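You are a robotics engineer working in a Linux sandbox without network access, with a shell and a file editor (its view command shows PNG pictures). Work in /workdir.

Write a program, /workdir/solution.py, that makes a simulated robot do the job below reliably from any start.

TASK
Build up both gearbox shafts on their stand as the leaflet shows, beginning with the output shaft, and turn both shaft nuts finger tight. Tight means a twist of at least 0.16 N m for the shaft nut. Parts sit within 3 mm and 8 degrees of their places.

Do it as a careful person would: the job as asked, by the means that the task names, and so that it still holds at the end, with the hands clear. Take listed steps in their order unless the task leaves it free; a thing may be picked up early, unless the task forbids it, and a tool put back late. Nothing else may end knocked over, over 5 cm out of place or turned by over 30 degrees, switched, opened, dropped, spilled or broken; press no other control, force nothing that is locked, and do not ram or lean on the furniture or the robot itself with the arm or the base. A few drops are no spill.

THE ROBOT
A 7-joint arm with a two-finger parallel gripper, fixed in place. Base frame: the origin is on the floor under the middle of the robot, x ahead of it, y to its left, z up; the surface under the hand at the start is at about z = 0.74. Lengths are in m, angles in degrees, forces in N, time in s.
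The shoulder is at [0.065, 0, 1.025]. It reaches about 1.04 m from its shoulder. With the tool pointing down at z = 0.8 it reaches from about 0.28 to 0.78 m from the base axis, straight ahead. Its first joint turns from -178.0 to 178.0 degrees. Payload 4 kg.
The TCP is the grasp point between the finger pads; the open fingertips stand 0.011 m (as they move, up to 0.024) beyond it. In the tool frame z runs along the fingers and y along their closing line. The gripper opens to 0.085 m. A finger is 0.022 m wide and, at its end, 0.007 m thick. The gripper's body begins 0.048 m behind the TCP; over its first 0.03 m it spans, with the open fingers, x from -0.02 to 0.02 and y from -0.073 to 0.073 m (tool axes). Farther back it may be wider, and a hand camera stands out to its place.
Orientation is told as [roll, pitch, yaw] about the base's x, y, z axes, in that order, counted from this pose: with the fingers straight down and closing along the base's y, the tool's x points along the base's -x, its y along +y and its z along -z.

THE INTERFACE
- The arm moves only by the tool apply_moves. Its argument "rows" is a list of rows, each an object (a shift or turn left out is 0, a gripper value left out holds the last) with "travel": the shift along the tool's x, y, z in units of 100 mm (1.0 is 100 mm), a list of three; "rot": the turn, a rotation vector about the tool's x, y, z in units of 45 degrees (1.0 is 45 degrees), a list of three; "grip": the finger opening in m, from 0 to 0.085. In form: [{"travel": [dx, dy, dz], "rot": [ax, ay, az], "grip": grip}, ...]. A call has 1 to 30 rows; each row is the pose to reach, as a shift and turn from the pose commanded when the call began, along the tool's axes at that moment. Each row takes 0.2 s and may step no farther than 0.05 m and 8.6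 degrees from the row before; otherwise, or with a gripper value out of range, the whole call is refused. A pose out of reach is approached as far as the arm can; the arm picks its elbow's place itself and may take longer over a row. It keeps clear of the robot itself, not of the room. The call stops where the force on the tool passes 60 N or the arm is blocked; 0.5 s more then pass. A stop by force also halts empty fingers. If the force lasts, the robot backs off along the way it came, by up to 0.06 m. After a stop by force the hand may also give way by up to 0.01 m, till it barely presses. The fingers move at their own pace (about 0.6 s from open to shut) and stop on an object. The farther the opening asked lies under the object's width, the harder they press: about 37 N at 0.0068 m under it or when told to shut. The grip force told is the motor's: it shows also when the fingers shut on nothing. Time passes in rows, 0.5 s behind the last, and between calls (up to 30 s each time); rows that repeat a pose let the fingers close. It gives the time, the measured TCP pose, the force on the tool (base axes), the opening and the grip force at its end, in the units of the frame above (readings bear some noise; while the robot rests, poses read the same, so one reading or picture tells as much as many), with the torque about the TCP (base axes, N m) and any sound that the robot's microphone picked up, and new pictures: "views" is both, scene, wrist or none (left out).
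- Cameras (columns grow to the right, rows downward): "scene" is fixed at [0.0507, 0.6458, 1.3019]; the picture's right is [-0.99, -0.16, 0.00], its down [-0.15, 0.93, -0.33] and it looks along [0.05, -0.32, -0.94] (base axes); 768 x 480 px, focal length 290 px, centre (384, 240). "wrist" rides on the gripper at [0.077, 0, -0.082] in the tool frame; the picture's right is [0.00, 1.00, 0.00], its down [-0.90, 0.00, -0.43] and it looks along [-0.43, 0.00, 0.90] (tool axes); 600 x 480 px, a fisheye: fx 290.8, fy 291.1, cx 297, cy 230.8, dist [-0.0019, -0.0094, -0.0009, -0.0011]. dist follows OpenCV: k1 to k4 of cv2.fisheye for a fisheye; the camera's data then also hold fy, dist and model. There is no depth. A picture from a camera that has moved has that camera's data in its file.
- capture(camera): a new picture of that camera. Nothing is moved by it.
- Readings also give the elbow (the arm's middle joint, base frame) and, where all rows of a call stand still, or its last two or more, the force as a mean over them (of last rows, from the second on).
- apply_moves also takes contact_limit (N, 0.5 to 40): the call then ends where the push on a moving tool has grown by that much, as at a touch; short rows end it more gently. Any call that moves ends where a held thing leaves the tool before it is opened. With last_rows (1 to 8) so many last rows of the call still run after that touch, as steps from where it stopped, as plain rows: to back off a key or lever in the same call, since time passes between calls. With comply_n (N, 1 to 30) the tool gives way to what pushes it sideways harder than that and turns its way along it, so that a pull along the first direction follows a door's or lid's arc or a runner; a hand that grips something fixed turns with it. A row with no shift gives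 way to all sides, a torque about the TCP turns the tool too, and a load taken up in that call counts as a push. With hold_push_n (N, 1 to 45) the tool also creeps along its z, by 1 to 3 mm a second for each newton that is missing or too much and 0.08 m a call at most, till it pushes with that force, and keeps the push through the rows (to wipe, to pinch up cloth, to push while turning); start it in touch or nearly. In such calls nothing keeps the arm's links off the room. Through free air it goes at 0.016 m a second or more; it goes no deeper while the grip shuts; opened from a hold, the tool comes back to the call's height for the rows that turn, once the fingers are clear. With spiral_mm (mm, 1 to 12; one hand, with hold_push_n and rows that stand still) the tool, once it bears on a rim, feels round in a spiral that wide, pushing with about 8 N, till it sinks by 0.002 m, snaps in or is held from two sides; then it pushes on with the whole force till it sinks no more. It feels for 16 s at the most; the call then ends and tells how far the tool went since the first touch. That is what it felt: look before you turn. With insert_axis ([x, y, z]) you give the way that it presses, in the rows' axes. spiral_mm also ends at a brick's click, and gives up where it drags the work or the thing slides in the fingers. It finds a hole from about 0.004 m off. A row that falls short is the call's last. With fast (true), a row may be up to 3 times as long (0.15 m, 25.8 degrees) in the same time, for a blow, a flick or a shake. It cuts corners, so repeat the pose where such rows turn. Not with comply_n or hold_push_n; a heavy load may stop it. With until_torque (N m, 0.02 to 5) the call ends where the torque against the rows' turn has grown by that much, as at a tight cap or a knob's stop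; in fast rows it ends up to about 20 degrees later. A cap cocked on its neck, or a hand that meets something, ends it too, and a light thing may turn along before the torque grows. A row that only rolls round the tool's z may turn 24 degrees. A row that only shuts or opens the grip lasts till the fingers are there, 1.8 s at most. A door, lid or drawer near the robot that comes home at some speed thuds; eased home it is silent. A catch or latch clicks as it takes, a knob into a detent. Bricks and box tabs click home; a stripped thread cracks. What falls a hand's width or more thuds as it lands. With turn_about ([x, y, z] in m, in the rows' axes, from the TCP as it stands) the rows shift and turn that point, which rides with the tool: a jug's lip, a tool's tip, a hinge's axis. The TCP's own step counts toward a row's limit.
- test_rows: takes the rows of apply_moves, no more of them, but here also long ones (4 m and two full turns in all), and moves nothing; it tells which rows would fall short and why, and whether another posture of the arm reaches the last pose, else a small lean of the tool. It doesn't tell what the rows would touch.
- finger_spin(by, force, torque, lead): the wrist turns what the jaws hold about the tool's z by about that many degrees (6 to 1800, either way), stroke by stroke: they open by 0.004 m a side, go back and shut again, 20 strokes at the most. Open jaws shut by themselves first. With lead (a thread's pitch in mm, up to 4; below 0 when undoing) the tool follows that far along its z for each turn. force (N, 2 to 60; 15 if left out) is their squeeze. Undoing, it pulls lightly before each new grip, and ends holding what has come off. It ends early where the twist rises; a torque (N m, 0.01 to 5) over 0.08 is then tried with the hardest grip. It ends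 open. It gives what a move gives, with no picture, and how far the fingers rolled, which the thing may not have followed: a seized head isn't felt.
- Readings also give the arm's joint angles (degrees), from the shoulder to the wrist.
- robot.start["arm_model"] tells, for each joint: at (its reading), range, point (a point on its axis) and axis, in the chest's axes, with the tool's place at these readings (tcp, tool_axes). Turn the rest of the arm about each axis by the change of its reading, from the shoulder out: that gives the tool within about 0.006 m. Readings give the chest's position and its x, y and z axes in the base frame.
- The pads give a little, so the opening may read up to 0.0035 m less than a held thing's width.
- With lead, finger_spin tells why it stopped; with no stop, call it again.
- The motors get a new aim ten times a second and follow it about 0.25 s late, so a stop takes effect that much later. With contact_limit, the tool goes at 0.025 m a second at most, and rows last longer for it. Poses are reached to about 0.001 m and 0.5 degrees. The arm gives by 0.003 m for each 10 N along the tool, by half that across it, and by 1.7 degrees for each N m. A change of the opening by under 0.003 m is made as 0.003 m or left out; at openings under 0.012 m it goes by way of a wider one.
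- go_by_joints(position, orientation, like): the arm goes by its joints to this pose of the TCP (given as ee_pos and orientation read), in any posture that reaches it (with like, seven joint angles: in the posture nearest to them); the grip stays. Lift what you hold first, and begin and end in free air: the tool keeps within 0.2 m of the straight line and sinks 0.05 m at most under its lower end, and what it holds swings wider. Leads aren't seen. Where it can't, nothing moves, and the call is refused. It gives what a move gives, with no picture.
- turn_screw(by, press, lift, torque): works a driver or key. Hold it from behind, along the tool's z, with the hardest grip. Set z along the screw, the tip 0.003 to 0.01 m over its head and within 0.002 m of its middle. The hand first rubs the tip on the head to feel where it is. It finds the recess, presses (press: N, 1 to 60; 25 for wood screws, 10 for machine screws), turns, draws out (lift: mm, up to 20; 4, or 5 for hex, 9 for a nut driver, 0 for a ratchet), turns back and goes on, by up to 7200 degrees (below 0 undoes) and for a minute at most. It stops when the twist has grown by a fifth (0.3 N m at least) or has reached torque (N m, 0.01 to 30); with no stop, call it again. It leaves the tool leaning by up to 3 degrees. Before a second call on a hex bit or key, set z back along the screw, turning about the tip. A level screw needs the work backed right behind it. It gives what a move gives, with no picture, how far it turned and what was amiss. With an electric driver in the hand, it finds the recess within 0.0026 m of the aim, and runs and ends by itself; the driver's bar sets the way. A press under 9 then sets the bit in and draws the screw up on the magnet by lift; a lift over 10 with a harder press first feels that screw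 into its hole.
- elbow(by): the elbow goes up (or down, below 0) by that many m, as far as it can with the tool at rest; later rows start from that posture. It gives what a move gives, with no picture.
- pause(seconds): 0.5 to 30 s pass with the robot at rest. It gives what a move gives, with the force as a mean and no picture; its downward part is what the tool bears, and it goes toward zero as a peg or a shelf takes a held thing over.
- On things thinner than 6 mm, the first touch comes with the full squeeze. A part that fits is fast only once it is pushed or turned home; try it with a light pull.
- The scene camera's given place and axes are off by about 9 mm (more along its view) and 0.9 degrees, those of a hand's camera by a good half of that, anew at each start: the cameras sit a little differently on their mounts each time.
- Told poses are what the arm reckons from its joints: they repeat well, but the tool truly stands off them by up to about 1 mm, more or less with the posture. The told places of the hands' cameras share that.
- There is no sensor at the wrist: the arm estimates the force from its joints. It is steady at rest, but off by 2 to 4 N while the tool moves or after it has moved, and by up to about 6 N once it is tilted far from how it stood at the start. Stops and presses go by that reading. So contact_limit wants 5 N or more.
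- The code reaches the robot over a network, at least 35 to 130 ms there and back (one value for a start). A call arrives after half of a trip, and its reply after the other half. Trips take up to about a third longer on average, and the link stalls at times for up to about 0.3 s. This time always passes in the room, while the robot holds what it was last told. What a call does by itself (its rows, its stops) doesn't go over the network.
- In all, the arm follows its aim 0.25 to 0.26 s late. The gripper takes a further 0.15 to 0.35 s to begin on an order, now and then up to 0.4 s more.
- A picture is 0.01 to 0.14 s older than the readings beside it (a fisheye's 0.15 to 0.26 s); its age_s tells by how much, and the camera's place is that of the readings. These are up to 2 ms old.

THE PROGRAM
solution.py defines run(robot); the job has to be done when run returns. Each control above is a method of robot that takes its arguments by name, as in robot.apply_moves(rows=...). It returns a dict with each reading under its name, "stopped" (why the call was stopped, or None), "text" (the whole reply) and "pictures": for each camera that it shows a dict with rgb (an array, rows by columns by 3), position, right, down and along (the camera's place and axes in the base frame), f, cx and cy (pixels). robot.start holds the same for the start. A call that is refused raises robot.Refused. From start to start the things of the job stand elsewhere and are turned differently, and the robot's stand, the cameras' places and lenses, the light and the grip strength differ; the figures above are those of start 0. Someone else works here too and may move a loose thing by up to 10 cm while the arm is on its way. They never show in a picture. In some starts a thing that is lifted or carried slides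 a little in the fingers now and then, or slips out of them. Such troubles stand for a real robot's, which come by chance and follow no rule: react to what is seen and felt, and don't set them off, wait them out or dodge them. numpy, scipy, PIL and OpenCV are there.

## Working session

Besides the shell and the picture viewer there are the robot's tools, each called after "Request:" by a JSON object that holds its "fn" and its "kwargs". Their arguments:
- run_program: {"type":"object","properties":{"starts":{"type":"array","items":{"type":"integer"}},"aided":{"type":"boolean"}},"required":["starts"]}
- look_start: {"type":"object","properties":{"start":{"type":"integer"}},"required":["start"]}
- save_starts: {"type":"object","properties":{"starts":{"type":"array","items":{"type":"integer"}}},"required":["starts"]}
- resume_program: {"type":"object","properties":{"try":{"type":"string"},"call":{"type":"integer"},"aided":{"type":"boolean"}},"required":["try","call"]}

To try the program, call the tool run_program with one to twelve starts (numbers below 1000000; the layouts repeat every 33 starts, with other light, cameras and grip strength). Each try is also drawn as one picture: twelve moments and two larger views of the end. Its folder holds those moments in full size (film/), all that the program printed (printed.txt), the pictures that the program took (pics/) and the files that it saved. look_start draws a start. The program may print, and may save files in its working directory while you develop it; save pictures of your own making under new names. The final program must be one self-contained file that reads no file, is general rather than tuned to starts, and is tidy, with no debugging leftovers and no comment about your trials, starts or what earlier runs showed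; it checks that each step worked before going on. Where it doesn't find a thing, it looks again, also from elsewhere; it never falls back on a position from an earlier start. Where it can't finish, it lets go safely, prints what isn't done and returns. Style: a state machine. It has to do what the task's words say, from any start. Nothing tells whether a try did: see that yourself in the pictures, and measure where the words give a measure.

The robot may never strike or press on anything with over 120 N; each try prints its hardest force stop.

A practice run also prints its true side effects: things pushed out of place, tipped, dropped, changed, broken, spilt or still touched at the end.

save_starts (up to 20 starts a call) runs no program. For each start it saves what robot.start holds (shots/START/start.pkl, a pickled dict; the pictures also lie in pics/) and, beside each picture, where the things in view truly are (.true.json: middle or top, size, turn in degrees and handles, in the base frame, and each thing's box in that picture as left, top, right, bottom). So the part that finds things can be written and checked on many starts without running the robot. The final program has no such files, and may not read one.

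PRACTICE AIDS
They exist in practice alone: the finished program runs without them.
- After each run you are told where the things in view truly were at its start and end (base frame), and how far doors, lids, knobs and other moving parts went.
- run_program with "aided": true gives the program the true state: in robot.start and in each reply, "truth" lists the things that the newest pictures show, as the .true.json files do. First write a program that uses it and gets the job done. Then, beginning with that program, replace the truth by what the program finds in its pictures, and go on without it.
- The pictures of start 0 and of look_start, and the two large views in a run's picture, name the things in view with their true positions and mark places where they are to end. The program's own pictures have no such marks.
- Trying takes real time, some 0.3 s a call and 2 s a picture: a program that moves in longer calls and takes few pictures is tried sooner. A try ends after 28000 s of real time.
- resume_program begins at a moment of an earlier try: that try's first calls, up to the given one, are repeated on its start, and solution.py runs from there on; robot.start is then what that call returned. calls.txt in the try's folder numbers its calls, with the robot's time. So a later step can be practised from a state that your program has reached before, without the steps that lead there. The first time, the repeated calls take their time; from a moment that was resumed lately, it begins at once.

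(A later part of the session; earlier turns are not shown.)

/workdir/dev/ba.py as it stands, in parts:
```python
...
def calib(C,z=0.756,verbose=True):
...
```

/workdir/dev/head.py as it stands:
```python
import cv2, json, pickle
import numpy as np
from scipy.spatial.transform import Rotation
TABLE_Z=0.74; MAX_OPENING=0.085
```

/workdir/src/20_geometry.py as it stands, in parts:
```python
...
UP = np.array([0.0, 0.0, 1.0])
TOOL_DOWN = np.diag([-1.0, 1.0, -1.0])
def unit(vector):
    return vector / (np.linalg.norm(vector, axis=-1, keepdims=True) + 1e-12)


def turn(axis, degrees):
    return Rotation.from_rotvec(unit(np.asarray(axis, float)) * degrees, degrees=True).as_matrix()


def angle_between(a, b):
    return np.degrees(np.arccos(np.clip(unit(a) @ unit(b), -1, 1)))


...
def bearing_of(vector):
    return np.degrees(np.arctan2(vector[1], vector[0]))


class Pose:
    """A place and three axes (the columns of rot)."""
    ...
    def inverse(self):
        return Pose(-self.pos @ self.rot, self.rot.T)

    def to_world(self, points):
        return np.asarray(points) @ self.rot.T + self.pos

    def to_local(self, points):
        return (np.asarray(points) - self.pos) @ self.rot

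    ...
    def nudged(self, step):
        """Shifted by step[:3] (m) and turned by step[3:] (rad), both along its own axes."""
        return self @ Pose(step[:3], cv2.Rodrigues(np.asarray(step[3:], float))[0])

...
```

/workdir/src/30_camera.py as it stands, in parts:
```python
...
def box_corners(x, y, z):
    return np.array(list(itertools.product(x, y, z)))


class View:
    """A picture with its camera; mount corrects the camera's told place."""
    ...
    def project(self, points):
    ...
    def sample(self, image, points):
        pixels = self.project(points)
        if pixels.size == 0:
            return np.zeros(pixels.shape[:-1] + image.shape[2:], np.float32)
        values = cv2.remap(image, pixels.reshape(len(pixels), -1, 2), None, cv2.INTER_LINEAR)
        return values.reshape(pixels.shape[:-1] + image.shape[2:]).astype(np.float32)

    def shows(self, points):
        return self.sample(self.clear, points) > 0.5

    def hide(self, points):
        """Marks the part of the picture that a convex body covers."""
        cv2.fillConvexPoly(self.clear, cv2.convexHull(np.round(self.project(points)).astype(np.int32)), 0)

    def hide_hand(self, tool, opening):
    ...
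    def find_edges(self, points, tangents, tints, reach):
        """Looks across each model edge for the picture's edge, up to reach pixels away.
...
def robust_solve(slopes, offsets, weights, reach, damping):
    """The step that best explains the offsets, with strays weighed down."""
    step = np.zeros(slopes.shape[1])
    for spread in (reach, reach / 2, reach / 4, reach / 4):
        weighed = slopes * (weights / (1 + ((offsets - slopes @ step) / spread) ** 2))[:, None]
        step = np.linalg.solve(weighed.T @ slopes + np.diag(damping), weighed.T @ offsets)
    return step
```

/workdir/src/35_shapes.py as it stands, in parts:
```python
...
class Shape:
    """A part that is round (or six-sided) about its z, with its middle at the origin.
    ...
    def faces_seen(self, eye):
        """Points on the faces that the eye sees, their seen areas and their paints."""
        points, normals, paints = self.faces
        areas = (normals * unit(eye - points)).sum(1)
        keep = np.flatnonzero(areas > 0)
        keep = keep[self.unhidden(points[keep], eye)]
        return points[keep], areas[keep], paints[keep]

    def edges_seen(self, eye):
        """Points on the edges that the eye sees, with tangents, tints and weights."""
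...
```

View /workdir/pics/sv1.png

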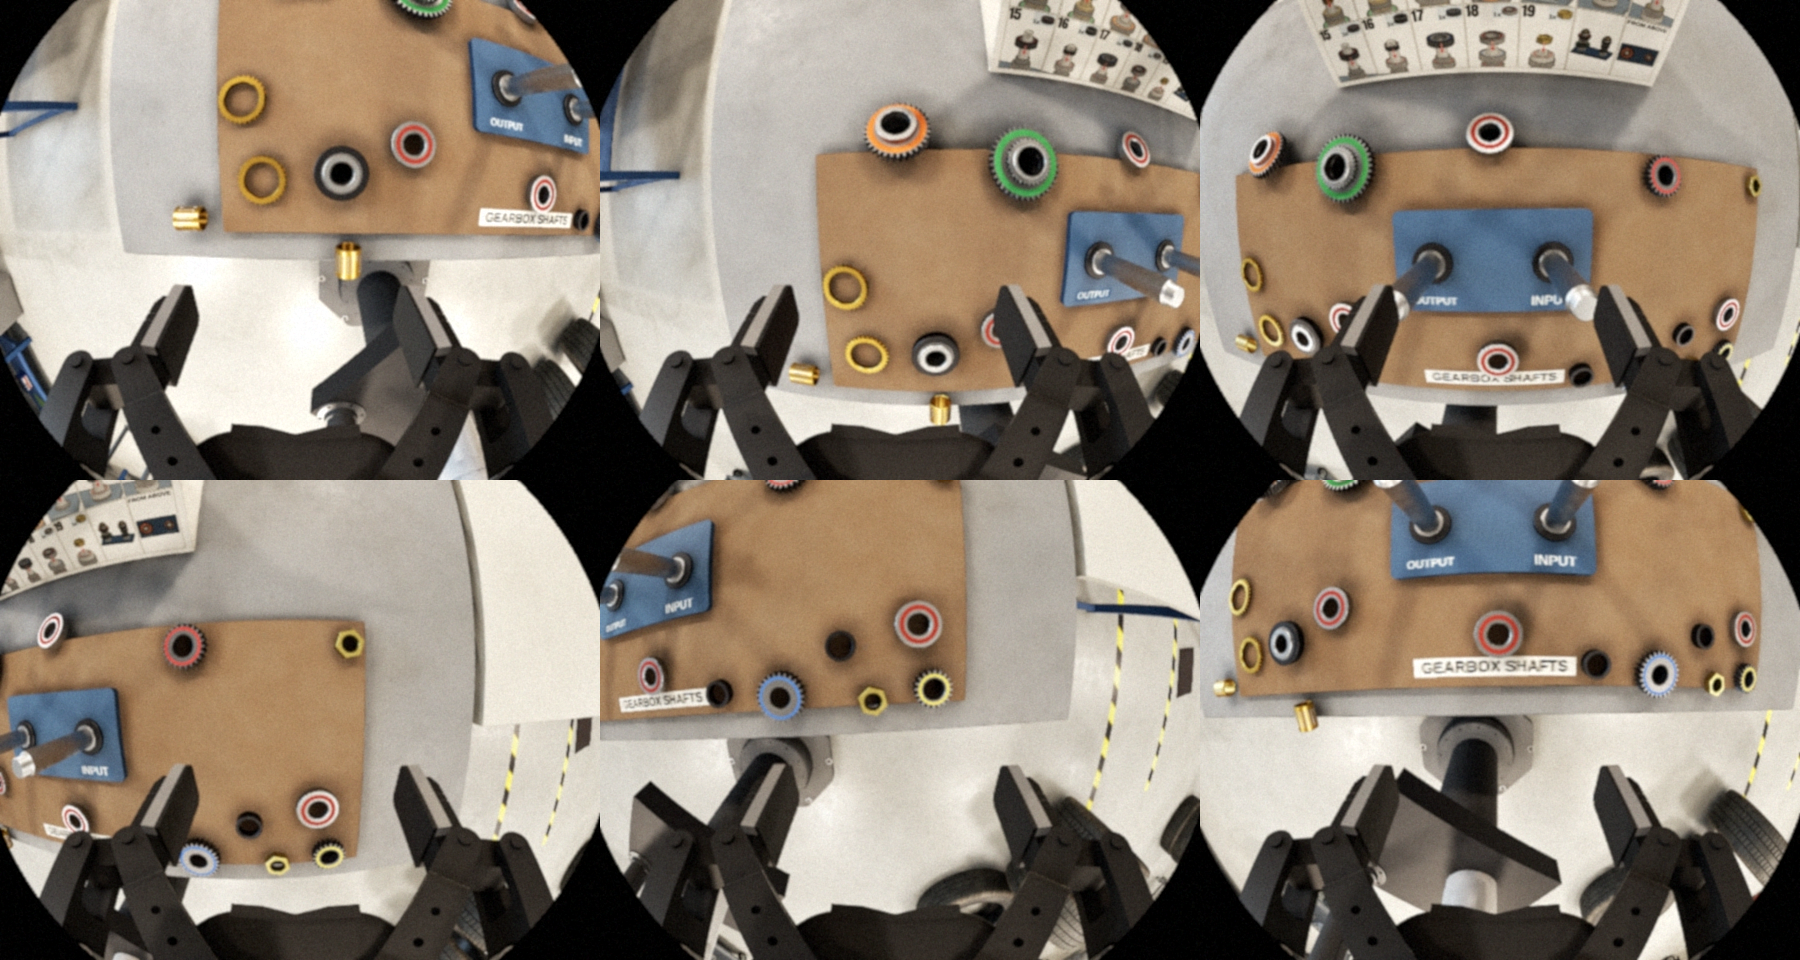

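```bash
cd /workdir; cat > src/10_header.py <<'EOF'
"""Builds up both gearbox shafts on their stand and turns their nuts finger tight.

Lengths are in m and angles in degrees unless a comment says otherwise.
"""
import itertools

import cv2
import numpy as np
from scipy.spatial.transform import Rotation

TABLE_Z = 0.74
MAX_OPENING = 0.085
EOF
cat > src/40_stand.py <<'EOF'


# ---------------------------------------------------------------- the stand and its board

# The stand's frame: x from the output to the input shaft, y toward the leaflet, z up from the board's top.
BOARD_Z = TABLE_Z + 0.012
BOARD_MIDDLE, BOARD_HALF = np.array([0.0, -0.03, 0.0]), np.array([0.418, 0.159])
PLATE_MIDDLE, PLATE_HALF = np.array([0.0, 0.0, 0.012]), np.array([0.115, 0.06])
SHAFT_TIPS = {"output": np.array([-0.068, 0.0, 0.16]), "input": np.array([0.068, 0.0, 0.149])}
SHAFT_RADIUS, TIP_RADIUS, THREAD_LENGTH = 0.0125, 0.0095, 0.014
COLLAR_RADIUS, COLLAR_TOP = 0.024, 0.0175


def beyond(points, middle, half):
    """How far points of the stand's frame lie outside a rectangle (below 0 inside)."""
    return (abs(points - middle)[..., :2] - half).max(-1)


def floor_under(stand, points):
    """The height of the plate, board or table under points."""
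    local = stand.to_local(points)
    return (TABLE_Z + (BOARD_Z - TABLE_Z) * (beyond(local, BOARD_MIDDLE, BOARD_HALF) < 0)
            + PLATE_MIDDLE[2] * (beyond(local, PLATE_MIDDLE, PLATE_HALF) < 0))


def grid(xs, ys, z):
    x, y = np.meshgrid(xs, ys)
    return np.stack([x, y, 0 * x + z], -1)


def spot_stand(views):
    """The stand's rough pose, from its blue plate on the brown board; None if they don't show."""
    points = grid(*[np.arange(-1.1, 1.1, 0.01)] * 2, BOARD_Z + 0.005)
    blue, brown, count = np.zeros((3,) + points.shape[:2], np.float32)
    for view in views:
        colours = view.sample(view.rgb, points)
        seen = view.shows(points) & (colours.max(-1) > 35)
        red, green, azure = np.moveaxis(np.log(colours + 8), -1, 0)
        blue += seen * np.clip((azure - red - 0.3) / 0.2, 0, 1)
        brown += seen * np.clip((red - azure - 0.15) / 0.15, 0, 1) * (abs(green - (red + azure) / 2) < 0.15)
        count += seen
    blue, brown = blue / np.maximum(count, 1), brown / np.maximum(count, 1)
    within_reach = abs(np.hypot(points[..., 0], points[..., 1]) - 0.55) < 0.3
    best, stand = 0.6, None
    for yaw in range(0, 360, 4):
        local = grid(*[np.arange(-50, 51) * 0.01] * 2, 0) @ turn(UP, yaw)
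        plate, off_board = beyond(local, PLATE_MIDDLE, PLATE_HALF) < 0, beyond(local, BOARD_MIDDLE, BOARD_HALF)
        plate, board, rim = (mask / mask.sum() for mask in (plate, (off_board < 0) & ~plate, abs(off_board - 0.02) < 0.02))
        match = (cv2.filter2D(blue, -1, plate - board) + cv2.filter2D(brown, -1, board - rim)) * within_reach
        if match.max() > best:
            x, y, _ = points.reshape(-1, 3)[match.argmax()]
            best, stand = match.max(), Pose([x, y, BOARD_Z], turn(UP, yaw))
    return stand


def rectangle_edges(middle, half, spacing):
    """Points along a rectangle with their tangents and outward directions."""
    sides = []
    for outward in np.array([[1.0, 0, 0], [-1, 0, 0], [0, 1, 0], [0, -1, 0]]):
        tangent = np.cross(UP, outward)
        length = abs(tangent[:2]) @ half - 2 * spacing
        points = middle + outward * (abs(outward[:2]) @ half) + np.arange(-length, length, spacing)[:, None] * tangent
        sides.append((points, tangent + 0 * points, outward + 0 * points))
    return [np.concatenate(column) for column in zip(*sides)]


def stand_edges(eye, coarse):
    """Points on the bare stand's outlines that the eye sees, with their tangents and tints."""
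    points, tangents, outward = rectangle_edges(PLATE_MIDDLE, PLATE_HALF, 0.006)
    lines = [(points, tangents, outward, np.tile(np.negative(TINTS["blue"]), (len(points), 1)))]
    if not coarse:
        points, tangents, outward = rectangle_edges(BOARD_MIDDLE, BOARD_HALF, 0.015)
        lines.append((points, tangents, outward, 0 * points))
        ring = np.array([turn(UP, angle)[:, 0] for angle in range(0, 360, 12)])
        for tip in SHAFT_TIPS.values():
            foot = tip * [1, 1, 0]
            for circle in (foot + UP * COLLAR_TOP + ring * COLLAR_RADIUS, tip + ring * TIP_RADIUS):
                lines.append((circle, np.cross(UP, ring), ring, 0 * ring))
            distance = np.hypot(*(eye - foot)[:2])
            for side in (-1, 1) if distance > 0.05 else ():
                outward = turn(UP, bearing_of(eye - foot) + side * np.degrees(np.arccos(SHAFT_RADIUS / distance)))[:, 0]
                points = foot + outward * SHAFT_RADIUS + np.linspace(0.03, 0.125, 16)[:, None] * UP
                lines.append((points, UP + 0 * points, outward + 0 * points, 0 * points))
    points, tangents, outward, tints = (np.concatenate(column) for column in zip(*lines))
    keep = coarse | ((unit(eye - points) * outward).sum(1) < 0.03)
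    for tip in SHAFT_TIPS.values():
        shares = np.linspace(0, 1, 30)[:, None, None] * ((tip[2] - points[:, 2:]) / (eye[2] - points[:, 2:]))
        passes = np.linalg.norm((points + (eye - points) * shares - tip)[..., :2], axis=2)
        keep &= (passes.min(0) > 0.015) | (passes[0] < 0.015)
    tints = tints * np.sign((np.cross(points - eye, tangents) * outward).sum(1, keepdims=True))
    return points[keep], tangents[keep], tints[keep]


def fit_stand(views, stand):
    """Fits the stand's pose and the camera's mount to the views; also gives the share of edges that match."""
    mount = Pose()
    for reach in (25, 25, 12, 6, 4, 3, 3, 2, 2):
        found = []
        for view in views:
            points, tangents, tints = stand_edges(stand.to_local(view.pose.pos), coarse=reach > 6)
            seen = view.shows(stand.to_world(points))
            points = stand.to_world(points[seen])
            across, offsets, clarity = view.find_edges(points, tangents[seen] @ stand.rot.T, tints[seen], reach)
            slopes = np.hstack([(across @ stand.rot)[:, :2], np.cross(points - stand.pos, across)[:, 2:],
                                -across @ view.pose.rot, -np.cross(points - view.pose.pos, across) @ view.pose.rot])
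            found.append((slopes, offsets, clarity))
        slopes, offsets, clarity = (np.concatenate(column) for column in zip(*found))
        step = robust_solve(slopes, offsets, clarity, reach, [1e3, 1e3, 10] + [1e5] * 3 + [3e4] * 3)
        stand, mount = stand.nudged([step[0], step[1], 0, 0, 0, step[2]]), mount.nudged(step[3:])
        for view in views:
            view.pose = view.told @ mount
    return stand, mount, np.mean((abs(offsets) < 1) & (clarity > 0.1))
EOF
cat > dev/lib.py <<'EOF'
import glob,sys,pickle,json,time,os
PAINTS=['red','green','orange','yellow','blue','brass','zinc','black','steel','teeth','bore','flank']
for f in sorted(glob.glob('/workdir/src/*.py')): exec(compile(open(f).read(),f,'exec'))
np.set_printoptions(suppress=True,linewidth=200,precision=4)
def start_of(s): return pickle.load(open(f'/workdir/shots/{s}/start.pkl','rb'))
def start_views(s):
    d=start_of(s); t0=Pose(d['ee_pos'],Rotation.from_euler('xyz',d['orientation'],degrees=True).as_matrix()@TOOL_DOWN)
    w=View(d['pictures']['wrist']); w.hide_hand(t0,.085)
    return [View(d['pictures']['scene']),w],w.told.inverse()@t0
def survey_views(s):
    sv,c2t=start_views(s)
    V=[View(p) for p in pickle.load(open(f'/workdir/data/survey_{s}.pkl','rb'))]
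    for v in V: v.hide_hand(v.told@c2t,0.085)
    return sv,V
SURVEYS=[0,1,4,6,9,13,17,21,30,31]
def load(s):
    C=pickle.load(open('/workdir/data/calib.pkl','rb'))[s]; _,V=survey_views(s)
    for v in V: v.pose=v.told@Pose(*C[2:])
    return Pose(*C[:2]),V
def truth(s,st):
    out=[]
    for t in json.load(open(f'/workdir/shots/{s%33}/pics/000_scene.true.json'))['things']:
        u,v,_=st.to_local(t['centre']); v+=.03
        d=np.array([np.sign(u),0,0]) if abs(u)-.419>abs(v)-.159 else np.array([0,np.sign(v),0])
        out.append((t['name'],Pose(t['centre'],turn(np.cross(UP,st.rot@d),t['tilt'])),t['tilt']))
    return out
EOF
cat > dev/a1.py <<'EOF'
exec(open('/workdir/dev/lib.py').read())
C=pickle.load(open('/workdir/data/calib.pkl','rb'))
for s in SURVEYS:
    sv,V=survey_views(s); t=time.time(); st0=spot_stand(sv); t1=time.time(); st,m,q=fit_stand(V,st0)
    P=st.to_world(grid(np.arange(-.4,.4,.01),np.arange(-.18,.12,.01),0)).reshape(-1,3)
    Q=st.to_world(grid(np.arange(-.1,.1,.005),np.arange(-.05,.05,.005),0.012)).reshape(-1,3)
    T=st.to_world(grid(np.arange(-.45,.45,.005),np.arange(.15,.19,.005),-0.012)).reshape(-1,3)
    print(s,'%.1f %.1f'%(t1-t,time.time()-t1),((st.pos-C[s][0])*1e3).round(2),((m.pos-C[s][2])*1e3).round(2),q.round(2))
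    for X in (P,Q,T): print('   ',[np.median(v.sample(v.rgb,X)[v.shows(X)],0).astype(int).tolist() for v in V if v.shows(X).any()])
EOF
python dev/a1.py
```

```text
0 0.5 0.2 [ 0.04 -0.02  0.  ] [ 0.19 -1.04 -0.29] 0.87
    [[97, 89, 81], [101, 90, 79], [101, 92, 84], [92, 88, 85], [106, 94, 83], [106, 96, 81], [108, 95, 78], [90, 80, 69]]
    [[52, 82, 120], [51, 83, 121], [49, 78, 115], [55, 85, 121], [51, 83, 121], [69, 95, 128], [74, 100, 130], [48, 74, 107]]
    [[122, 133, 143], [118, 126, 135], [117, 132, 147], [128, 138, 148], [128, 136, 144]]
1 0.5 0.2 [ 0.03 -0.03  0.  ] [0.35 0.5  0.1 ] 0.81
    [[155, 121, 93], [165, 129, 97], [174, 136, 102], [161, 128, 98], [166, 130, 95], [162, 127, 95], [161, 127, 94], [165, 129, 96]]
    [[78, 103, 127], [83, 110, 135], [92, 117, 146], [99, 110, 130], [80, 106, 133], [89, 108, 131], [85, 109, 134], [93, 118, 143]]
    [[133, 124, 116], [143, 138, 128], [148, 139, 127], [158, 150, 142], [165, 159, 150]]
4 0.5 0.2 [-0.04 -0.01  0.  ] [ 0.37 -0.34 -0.16] 0.85
    [[149, 121, 102], [147, 118, 96], [146, 119, 96], [148, 120, 99], [156, 125, 102], [141, 116, 91], [144, 117, 91], [153, 123, 98]]
    [[76, 106, 143], [73, 103, 139], [73, 101, 136], [82, 101, 127], [75, 106, 144], [87, 107, 136], [83, 109, 141], [81, 109, 146]]
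    [[141, 144, 148], [151, 153, 157], [136, 137, 140], [162, 164, 168], [158, 158, 160]]
6 0.5 0.2 [0.   0.01 0.  ] [ 0.47  0.   -0.08] 0.82
    [[98, 84, 77], [108, 90, 81], [108, 92, 83], [87, 80, 74], [97, 81, 73], [103, 87, 75], [109, 92, 78], [106, 89, 77]]
    [[48, 75, 111], [51, 79, 118], [53, 79, 117], [55, 75, 106], [46, 71, 107], [62, 85, 117], [62, 84, 119], [50, 75, 111]]
    [[107, 114, 128], [110, 118, 132], [96, 104, 117], [105, 112, 125], [109, 116, 129]]
9 0.5 0.2 [-0.08  0.01  0.  ] [-0.46  0.29  0.17] 0.86
    [[96, 80, 66], [99, 80, 65], [111, 91, 75], [113, 94, 81], [110, 89, 73], [102, 85, 66], [105, 86, 65], [115, 93, 74]]
    [[45, 68, 93], [48, 71, 99], [47, 70, 98], [56, 80, 109], [51, 76, 105], [64, 81, 104], [81, 98, 119], [55, 79, 108]]
    [[102, 107, 111], [106, 109, 112], [125, 129, 133], [116, 118, 120], [116, 119, 122]]
13 0.5 0.2 [-0.01 -0.01  0.  ] [-0.14 -0.24 -0.11] 0.87
    [[125, 100, 85], [141, 112, 92], [132, 105, 88], [129, 109, 91], [136, 108, 90], [156, 124, 101], [145, 116, 93], [151, 120, 99]]
    [[65, 91, 127], [71, 98, 132], [69, 95, 129], [88, 102, 129], [68, 93, 128], [82, 103, 140], [67, 91, 128], [79, 107, 146]]
    [[117, 115, 117], [126, 123, 125], [134, 133, 136], [145, 147, 153], [164, 162, 166]]
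17 0.5 0.2 [-0.09  0.06  0.  ] [0.01 0.71 0.18] 0.84
    [[110, 90, 73], [95, 73, 58], [99, 81, 63], [94, 82, 69], [95, 75, 58], [101, 82, 60], [98, 76, 54], [98, 77, 59]]
    [[51, 75, 101], [45, 65, 88], [46, 67, 89], [57, 76, 96], [44, 64, 85], [64, 80, 99], [61, 78, 98], [45, 64, 85]]
    [[124, 127, 126], [110, 112, 110], [108, 113, 115], [110, 112, 108], [124, 123, 119]]
21 0.5 0.2 [ 0.15 -0.13  0.  ] [ 0.36 -0.64 -0.28] 0.86
    [[114, 91, 75], [104, 82, 65], [114, 91, 71], [105, 85, 69], [108, 86, 67], [105, 85, 64], [100, 80, 60], [111, 89, 69]]
    [[53, 78, 106], [47, 70, 95], [50, 72, 98], [58, 74, 92], [47, 70, 97], [61, 80, 102], [54, 74, 97], [52, 75, 103]]
    [[94, 93, 94], [84, 82, 82], [95, 98, 98], [98, 99, 99], [83, 83, 83]]
30 0.5 0.2 [-0.07  0.01  0.  ] [0.21 0.3  0.09] 0.83
    [[128, 100, 76], [138, 105, 77], [135, 104, 78], [117, 94, 71], [133, 102, 76], [130, 99, 72], [141, 108, 77], [149, 115, 85]]
    [[61, 86, 110], [65, 87, 107], [71, 91, 113], [76, 86, 102], [61, 83, 105], [67, 84, 103], [67, 87, 108], [75, 96, 120]]
    [[133, 131, 126], [130, 126, 121], [125, 122, 117], [140, 137, 132], [141, 140, 134]]
31 0.5 0.2 [0.06 0.03 0.  ] [-0.05  0.54 -0.07] 0.87
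    [[116, 94, 84], [131, 102, 85], [141, 114, 98], [120, 100, 92], [128, 100, 84], [122, 99, 78], [129, 101, 78], [125, 97, 77]]
    [[53, 78, 110], [62, 88, 124], [66, 90, 123], [67, 91, 122], [59, 85, 119], [73, 93, 121], [79, 100, 129], [58, 79, 109]]
    [[108, 114, 123], [128, 130, 139], [143, 145, 153], [138, 135, 138], [118, 123, 128]]
```

```bash
cd /workdir; cp data/calib.pkl data/calib_old.pkl; python dev/v0.py; ls runs/007_start0/ runs/007_start0/pics | head -60; python -c "
import pickle,cv2,numpy as np
ims=[]
for s in (1,13,0):
    d=pickle.load(open(f'data/survey_{s}.pkl','rb'))
    ims.append(np.hstack([cv2.resize(p['rgb'][60:330,190:410],None,fx=2.5,fy=2.5,interpolation=cv2.INTER_CUBIC) for p in d[:1]]))
cv2.imwrite('pics/m.png',np.hstack(ims)[:,:,::-1])"
```

```text
{'pu': 115.0, 'pv': 59.97, 'pz': 11.49, 'bu': 418.38, 'bv': 158.91, 'bo': -29.84, 's': 67.96, 'cr': 23.86, 'cz': 17.05, 'sr': 12.26, 'tr': 10.49, 't0': 160.03, 't1': 148.67, 'bz': 0.0}
0 [0.3796 0.413  0.752 ] -44.36 [-0.2  5.  -2.5] [ 0.39 -0.45 -0.06] 0.27
1 [0.5209 0.3114 0.752 ] -50.88 [-0.2 -0.9  0.5] [-0.05  0.13 -0.15] 0.31
13 [0.5705 0.2012 0.752 ] -93.91 [-0.9 -1.7  9.3] [ 0.09  0.3  -0.29] 0.23
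17 [0.4664 0.4494 0.752 ] -49.02 [-2.6 -1.2 13.7] [-0.48 -0.15  0.21] 0.32
21 [0.3937 0.4393 0.752 ] -42.64 [-0.8 -1.7  2.1] [ 0.01 -0.04  0.26] 0.29
30 [0.4428 0.4224 0.752 ] -50.35 [ 0.4  3.7 -6.6] [-0.31 -0.03 -0.32] 0.26
31 [0.6308 0.1311 0.752 ] -84.98 [0.1 7.8 0.3] [ 0.09  0.53 -0.17] 0.27
4 [0.4925 0.3979 0.752 ] -51.02 [ 1.6 -3.2  2.1] [ 0.06  0.16 -0.38] 0.28
6 [0.4393 0.3232 0.752 ] -50.24 [ 0.9  0.9 -1.7] [-0.22  0.25 -0.1 ] 0.29
9 [0.4641 0.4298 0.752 ] -38.41 [ 1.8 -2.7 -0.9] [-0.23  0.53 -0.35] 0.25
runs/007_start0/:
calls.txt
film.png
printed.txt
solution.pyls: cannot access 'runs/007_start0/pics': No such file or directory
```

View /workdir/pics/m.png

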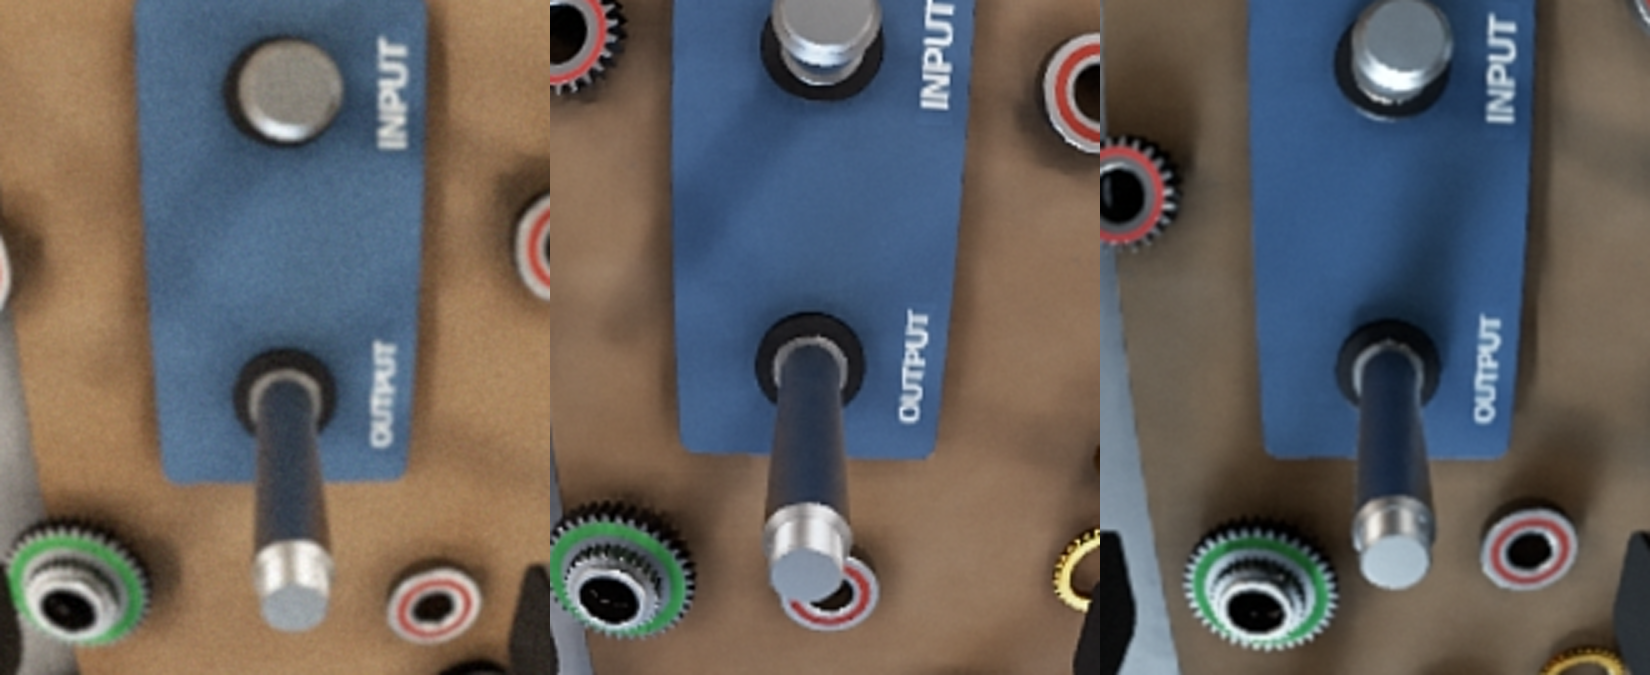

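```bash
cd /workdir; sed -i 's/PLATE_MIDDLE, PLATE_HALF = np.array(\[0.0, 0.0, 0.012\])/PLATE_MIDDLE, PLATE_HALF = np.array([0.0, 0.0, 0.0115])/; s/= 0.0125, 0.0095, 0.014/= 0.0125, 0.0104, 0.014/; s/= 0.024, 0.0175/= 0.024, 0.017/; s/np.array(\[0.418, 0.159\])/np.array([0.4185, 0.159])/' src/40_stand.py; python dev/a1.py | grep -v '^  '; cat > dev/a2.py <<'EOF'
exec(open('/workdir/dev/lib.py').read())
names=['ball bearing','needle bush','green ringed gear','orange ringed gear','baulk ring','synchro hub','spacer sleeve','yellow ringed pinion','red ringed pinion','blue ringed pinion']
rows=[]
for s in (0,13,9,31,30):
    st,V=load(s); T=truth(s,st); row=[]
    for n in names:
        p=[t for t in T if t[0]==n][0][1]
        v=min([v for v in V if v.shows(p.pos+box_corners((-.03,.03),(-.03,.03),(0,))).all()] or V,key=lambda v:abs(angle_between(v.pose.pos-p.pos,p.axis)-(30 if s%2 else 10)))
        c=v.project(p.pos); k=0.1*290/np.linalg.norm(v.pose.pos-p.pos)/190
        row.append(cv2.warpAffine(v.rgb,np.float32([[k,0,c[0]-95*k],[0,k,c[1]-95*k]]),(190,190),flags=cv2.INTER_CUBIC|cv2.WARP_INVERSE_MAP))
    rows.append(np.hstack(row))
cv2.imwrite('/workdir/pics/m.png',np.vstack(rows)[:,:,::-1])
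EOF
python dev/a2.py; ls pics runs/00[456]*/pics
```

```text
0 0.5 0.2 [-0.06  0.11  0.  ] [ 0.25 -0.53 -0.12] 0.87
1 0.5 0.2 [ 0.04 -0.02  0.  ] [0.07 0.46 0.12] 0.83
4 0.5 0.2 [0.   0.01 0.  ] [ 0.17 -0.03 -0.03] 0.86
6 0.5 0.2 [-0.01  0.04  0.  ] [0.19 0.27 0.02] 0.83
9 0.5 0.2 [-0.06  0.07  0.  ] [-0.01 -0.07 -0.03] 0.86
13 0.5 0.2 [-0.01  0.08  0.  ] [0.14 0.12 0.01] 0.9
17 0.5 0.2 [-0.03  0.09  0.  ] [ 0.05  0.02 -0.03] 0.85
21 0.5 0.2 [-0.06  0.04  0.  ] [ 0.24 -0.14 -0.09] 0.86
30 0.5 0.2 [-0.04  0.02  0.  ] [0.   0.14 0.09] 0.85
31 0.5 0.2 [0.03 0.02 0.  ] [0.22 0.41 0.1 ] 0.85
pics:
leaf.png
m.png
parts.png
sheet0.png
sheet12.png
sheet18.png
sheet24.png
sheet30.png
sheet6.png
stand.png
sv1.png
sv13.pngls: cannot access 'runs/00[456]*/pics': No such file or directory
```

View /workdir/pics/m.png

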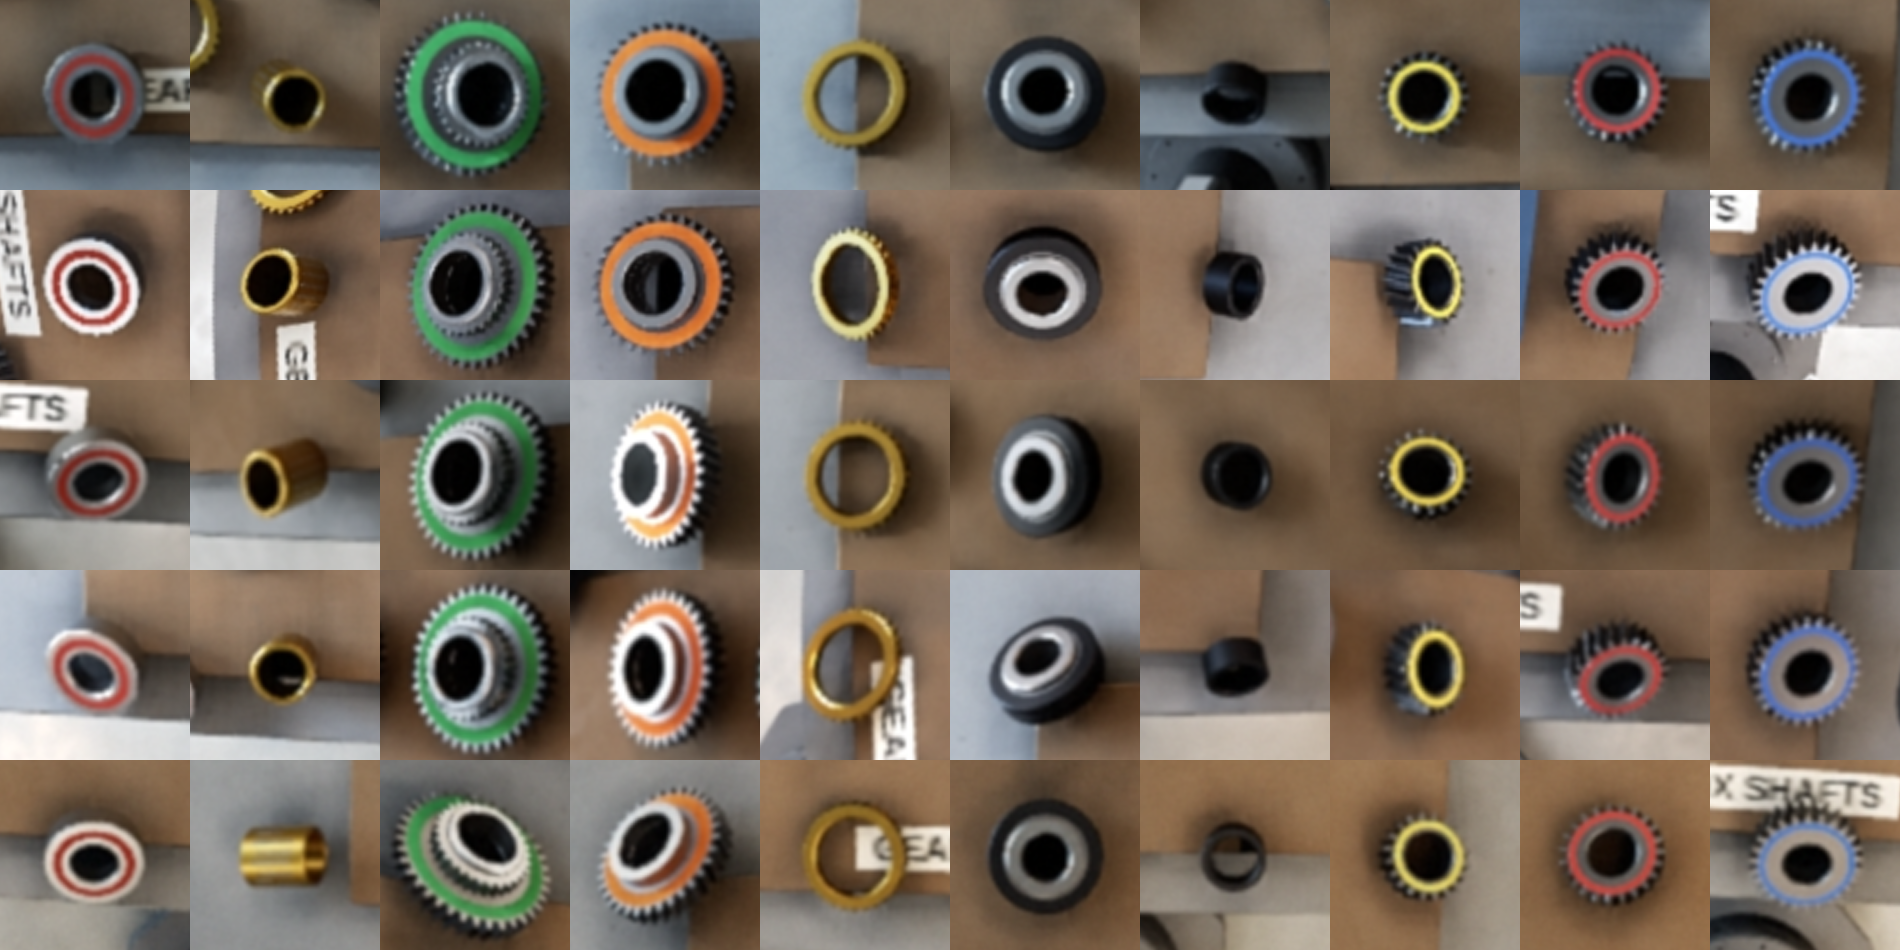

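```bash
cd /workdir; cat > src/36_parts.py <<'EOF'


def pinion(colour, radius):
    return Shape(f"{colour} ringed pinion",
                 [(12.7, 18, "steel", 0.3), (radius - 8, 18, colour, 1), (radius - 4.4, 18, "teeth", 1),
                  (radius - 1, 18, "teeth", 0), (radius - 1, 0, "steel", 0), (12.7, 0, "bore", 0)], (2 * radius, 0, 18))


BEARING = Shape("ball bearing", [(12.7, 15, "steel", 0.3), (16.3, 15, "red", 1), (21.3, 15, "steel", 1),
                                 (26, 14, "flank", 0.5), (26, 0, "steel", 0.2), (12.7, 0, "bore", 0)],
                (52, 0, 15), either_way_up=True)
BUSH = Shape("needle bush", [(12.6, 36, "brass", 1), (15.9, 36, "brass", 1), (15.9, 0, "brass", 1),
                             (12.6, 0, "bore", 0)], (31.6, 0, 36), either_way_up=True)
GREEN_GEAR = Shape("green ringed gear",
                   [(16.2, 36, "steel", 0.3), (20.3, 36, "flank", 0.1), (20.5, 30.5, "teeth", 0), (25, 30.5, "teeth", 0),
                    (25, 20.4, "steel", 0), (30, 20.4, "green", 1), (37.1, 20.4, "teeth", 1), (41, 20.4, "teeth", 0),
                    (41, 0, "steel", 0), (16.2, 0, "bore", 0)], (52, 21, 31))
ORANGE_GEAR = Shape("orange ringed gear",
                    [(16.2, 36, "steel", 0.3), (22, 36, "flank", 0.3), (22, 26, "steel", 0), (25, 26, "orange", 1),
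                     (32.1, 26, "teeth", 1), (36, 26, "teeth", 0), (36, 8, "steel", 0), (21, 8, "flank", 0),
                     (20, 0, "steel", 0), (16.2, 0, "bore", 0)], (44, 26, 36))
BAULK_RING = Shape("baulk ring", [(20.7, 8.5, "brass", 1), (27, 8.5, "brass", 1), (27.5, 0, "brass", 0.4),
                                  (21, 0, "brass", 0.4)], (56, 0, 8.5))
HUB = Shape("synchro hub", [(12.8, 24, "steel", 1), (20.8, 23.5, "flank", 1), (20.8, 20, "black", 0), (30, 19.5, "black", 1),
                            (30, 4.5, "black", 1), (20.8, 4, "flank", 0), (20.8, 0, "steel", 0), (12.8, 0, "bore", 0)],
            (60, 4, 20), either_way_up=True)
SPACER = Shape("spacer sleeve", [(12.7, 16, "black", 0.5), (17, 16, "black", 1), (17, 0, "black", 1),
                                 (12.7, 0, "black", 0.5)], (34, 0, 16), either_way_up=True)
NUT = Shape("shaft nut", [(10.2, 14, "zinc", 1), (15, 14, "zinc flank", 1), (15, 0, "zinc", 0.5), (10.2, 0, "bore", 0)],
            (30, 0, 14), either_way_up=True, hexagonal=True)
YELLOW_PINION, RED_PINION, BLUE_PINION = pinion("yellow", 22.5), pinion("red", 26), pinion("blue", 29.5)

# The leaflet's steps: the shaft, the part, and the height of the seated part's foot over the board in mm.
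STEPS = [("output", BEARING, 22), ("output", BUSH, 37), ("output", GREEN_GEAR, 37), ("output", BAULK_RING, 68),
         ("output", HUB, 73), ("output", BAULK_RING, 93), ("output", BUSH, 97.5), ("output", ORANGE_GEAR, 97.5),
         ("output", BEARING, 134), ("output", NUT, 149),
         ("input", BEARING, 22), ("input", YELLOW_PINION, 37), ("input", SPACER, 55), ("input", RED_PINION, 71),
         ("input", SPACER, 89), ("input", BLUE_PINION, 105), ("input", BEARING, 123), ("input", NUT, 138)]
SHAPES = list(dict.fromkeys(shape for _, shape, _ in STEPS))
EOF
sed -i "s/^PAINTS=.*/PAINTS=['red','green','orange','yellow','blue','brass','zinc','zinc flank','black','steel','teeth','bore','flank','board','table']/" dev/lib.py
cat > dev/a3.py <<'EOF'
exec(open('/workdir/dev/lib.py').read())
SH={s.name:s for s in SHAPES}
def rows(sh,pose,views,reach):
    A=[];r=[];w=[]
    for v in views:
        P,T,ti,we=sh.edges_seen(pose.to_local(v.pose.pos)); ok=v.shows(pose.to_world(P)); P=P[ok]
        m,off,cl=v.find_edges(pose.to_world(P),T[ok]@pose.rot.T,ti[ok],reach); m=m@pose.rot
        A.append(np.hstack([m,np.cross(P,m)]));r.append(off);w.append(cl*we[ok])
    return np.vstack(A),np.hstack(r),np.hstack(w)
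D={m:{p:[] for p in PAINTS} for m in 'AB'}
for s in SURVEYS:
    st,V=load(s)
    for v in V:
        for u in(-.068,.068): v.hide(st.to_world(box_corners((u-.014,u+.014),(-.014,.014),(.02,.165))))
    P=st.to_world(grid(np.arange(-.4,.4,.01),np.arange(-.18,.12,.01),0)).reshape(-1,3); P=P[beyond(st.to_local(P),PLATE_MIDDLE,PLATE_HALF)>.015]
    T=grid(np.arange(-.5,.5,.01),np.arange(-.21,.19,.01),-0.012).reshape(-1,3); T=st.to_world(T[beyond(T,BOARD_MIDDLE,BOARD_HALF)>.015])
    tr=truth(s,st); C=np.array([t[1].pos for t in tr])
    far=lambda X:X[(np.linalg.norm((X[:,None]-C)[...,:2],axis=2)-[SH[t[0]].radius for t in tr]).min(1)>.015]
    P,T=far(P),far(T)
    tw=np.median(unit(np.vstack([v.sample(v.rgb,T)[v.shows(T)] for v in V])),0); tw/=tw[1]
    for v in V:
        b=np.median(v.sample(v.rgb,P)[v.shows(P)],0); v.W={'A':b/[1.25,1,.8],'B':tw*b[1]}
        for m in 'AB':
            D[m]['board'].append(v.sample(v.rgb,P)[v.shows(P)]/v.W[m]); D[m]['table'].append(v.sample(v.rgb,T)[v.shows(T)]/v.W[m])
    for n,p,t in tr:
        if t>60: continue
        sh=SH[n]; vs=[v for v in V if v.shows(p.to_world(sh.faces[0])).mean()>.8 and angle_between(v.pose.pos-p.pos,UP)<50]
        if not vs: continue
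        for reach in (3,2,2): p=p.nudged(robust_solve(*rows(sh,p,vs,reach),reach,[1e5,1e5,1e7,1e3,1e3,1e3]))
        for v in vs:
            X,a,pa=sh.faces_seen(p.to_local(v.pose.pos)); X=p.to_world(X); ok=v.shows(X)&(np.random.rand(len(a))<a/20e-6); c=v.sample(v.rgb,X)
            for m in 'AB':
                for k in set(pa): D[m][PAINTS[k]].append(c[ok&(pa==k)]/v.W[m])
def feat(c):
    s=c.mean(-1)+.15
    return np.stack([np.log(s),(c[...,0]-c[...,2])/s,(2*c[...,1]-c[...,0]-c[...,2])/s/3**.5],-1)
tiles=[]
for m in 'AB':
    for p in PAINTS:
        if not D[m][p]: continue
        c=np.vstack(D[m][p]); F=feat(c); h=np.arctan2(*np.median(F,0)[:0:-1]); al=F[:,1]*np.cos(h)+F[:,2]*np.sin(h); ac=-F[:,1]*np.sin(h)+F[:,2]*np.cos(h)
        q=lambda x:np.percentile(x,[2.3,16,50,84,97.7]).round(2)
        print(m,'%-7s'%p,len(F),'hue %4.0f'%np.degrees(h),'l',q(F[:,0]),'sat',q(al),'across',q(ac))
        if m=='B':
            H1=np.histogram2d(-F[:,2],F[:,1],140,[[-1.4,1.4]]*2)[0]; H2=np.histogram2d(-F[:,0],al,140,[[-1.3,2],[-1.4,1.4]])[0]
            t=np.vstack([np.log1p(H)/np.log1p(H.max())*255 for H in (H1,H2)]).astype(np.uint8); t[:,70]=80;t[70]=80;t[:,0]=255; t=cv2.resize(t,None,fx=2,fy=2); cv2.putText(t,p,(5,20),0,.7,255); tiles.append(t)
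tiles.append(tiles[0]*0)
cv2.imwrite('/workdir/pics/m.png',np.vstack([np.hstack(tiles[:7]),np.hstack(tiles[7:14])]))
EOF
python dev/a3.py
```

```text
A red     3855 hue  -28 l [-0.23 -0.06  0.04  0.19  0.48] sat [0.22 0.55 0.9  1.12 1.26] across [-0.08 -0.04  0.01  0.03  0.06]
A green   1294 hue  104 l [-0.45 -0.17  0.08  0.26  0.54] sat [0.16 0.49 0.63 0.72 0.78] across [-0.16 -0.05  0.    0.05  0.12]
A orange  578 hue   -7 l [-0.03  0.16  0.34  0.51  0.76] sat [0.1  0.56 0.89 1.1  1.38] across [-0.16 -0.11 -0.01  0.04  0.08]
A yellow  336 hue   21 l [0.35 0.44 0.58 0.69 0.74] sat [0.27 0.41 0.57 0.65 0.7 ] across [-0.04 -0.02  0.    0.03  0.05]
A blue    721 hue -166 l [0.17 0.24 0.33 0.4  0.5 ] sat [0.26 0.41 0.59 0.8  0.95] across [-0.04 -0.02 -0.    0.02  0.05]
A brass   4736 hue    9 l [-0.92 -0.54  0.05  0.42  0.67] sat [0.26 0.52 0.76 0.92 1.07] across [-0.22 -0.11  0.01  0.06  0.09]
A black   4270 hue  -97 l [-1.8  -1.45 -0.76 -0.24  0.28] sat [-0.04  0.    0.04  0.06  0.09] across [-0.24 -0.12  0.    0.18  0.42]
A steel   9948 hue  -69 l [-0.2   0.1   0.36  0.65  0.91] sat [-0.08 -0.    0.05  0.13  0.26] across [-0.2  -0.08  0.01  0.11  0.3 ]
A teeth   6822 hue  -37 l [-1.39 -0.83 -0.27  0.21  0.66] sat [-0.19 -0.09  0.04  0.27  0.47] across [-0.24 -0.09  0.01  0.14  0.31]
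A bore    5419 hue  -56 l [-1.8  -1.63 -1.03 -0.15  0.43] sat [-0.11 -0.04  0.03  0.15  0.4 ] across [-0.21 -0.1   0.    0.19  0.73]
A flank   2772 hue  -12 l [-0.94 -0.56 -0.24  0.13  0.54] sat [-0.12 -0.02  0.15  0.36  0.56] across [-0.07 -0.04 -0.    0.04  0.09]
A board   68052 hue   -4 l [-0.24  0.05  0.15  0.21  0.38] sat [0.1  0.35 0.39 0.43 0.53] across [-0.02 -0.01 -0.    0.01  0.02]
A table   25577 hue -156 l [-0.02  0.24  0.41  0.57  0.77] sat [-0.1   0.01  0.06  0.12  0.19] across [-0.05 -0.02 -0.    0.02  0.06]
B red     3855 hue  -26 l [-0.23 -0.07  0.03  0.18  0.46] sat [0.28 0.6  0.95 1.17 1.34] across [-0.06 -0.03  0.01  0.03  0.06]
B green   1294 hue  100 l [-0.46 -0.18  0.06  0.25  0.53] sat [0.17 0.5  0.65 0.74 0.8 ] across [-0.14 -0.05  0.01  0.04  0.07]
B orange  578 hue   -6 l [-0.03  0.15  0.34  0.51  0.75] sat [0.19 0.6  0.92 1.14 1.39] across [-0.17 -0.11 -0.    0.04  0.1 ]
B yellow  336 hue   19 l [0.34 0.43 0.57 0.69 0.73] sat [0.33 0.48 0.65 0.73 0.77] across [-0.04 -0.02  0.    0.04  0.08]
B blue    721 hue -167 l [0.15 0.22 0.31 0.38 0.48] sat [0.2  0.34 0.52 0.68 0.8 ] across [-0.05 -0.03 -0.    0.02  0.06]
B brass   4736 hue    9 l [-0.92 -0.54  0.04  0.41  0.67] sat [0.32 0.57 0.8  0.95 1.09] across [-0.22 -0.11  0.01  0.06  0.1 ]
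B black   4270 hue  -28 l [-1.8  -1.46 -0.77 -0.25  0.27] sat [-0.17 -0.06  0.04  0.2   0.41] across [-0.12 -0.06  0.    0.08  0.19]
B steel   9948 hue  -19 l [-0.22  0.09  0.34  0.64  0.9 ] sat [-0.11 -0.01  0.09  0.22  0.45] across [-0.08 -0.02  0.    0.02  0.1 ]
B teeth   6822 hue   -9 l [-1.4  -0.84 -0.28  0.2   0.65] sat [-0.19 -0.06  0.09  0.35  0.59] across [-0.14 -0.06  0.    0.07  0.19]
B bore    5419 hue   -5 l [-1.8  -1.64 -1.03 -0.16  0.42] sat [-0.18 -0.05  0.05  0.27  0.84] across [-0.07 -0.03 -0.    0.03  0.21]
B flank   2772 hue   -3 l [-0.94 -0.57 -0.25  0.11  0.53] sat [-0.07  0.03  0.21  0.41  0.61] across [-0.1  -0.02 -0.    0.01  0.03]
B board   68052 hue   -2 l [-0.24  0.04  0.14  0.21  0.37] sat [0.15 0.4  0.44 0.5  0.61] across [-0.02 -0.01  0.    0.01  0.03]
B table   25577 hue  168 l [-0.03  0.23  0.39  0.56  0.76] sat [-0.23 -0.07  0.    0.04  0.09] across [-0.05 -0.02 -0.    0.01  0.03]
```

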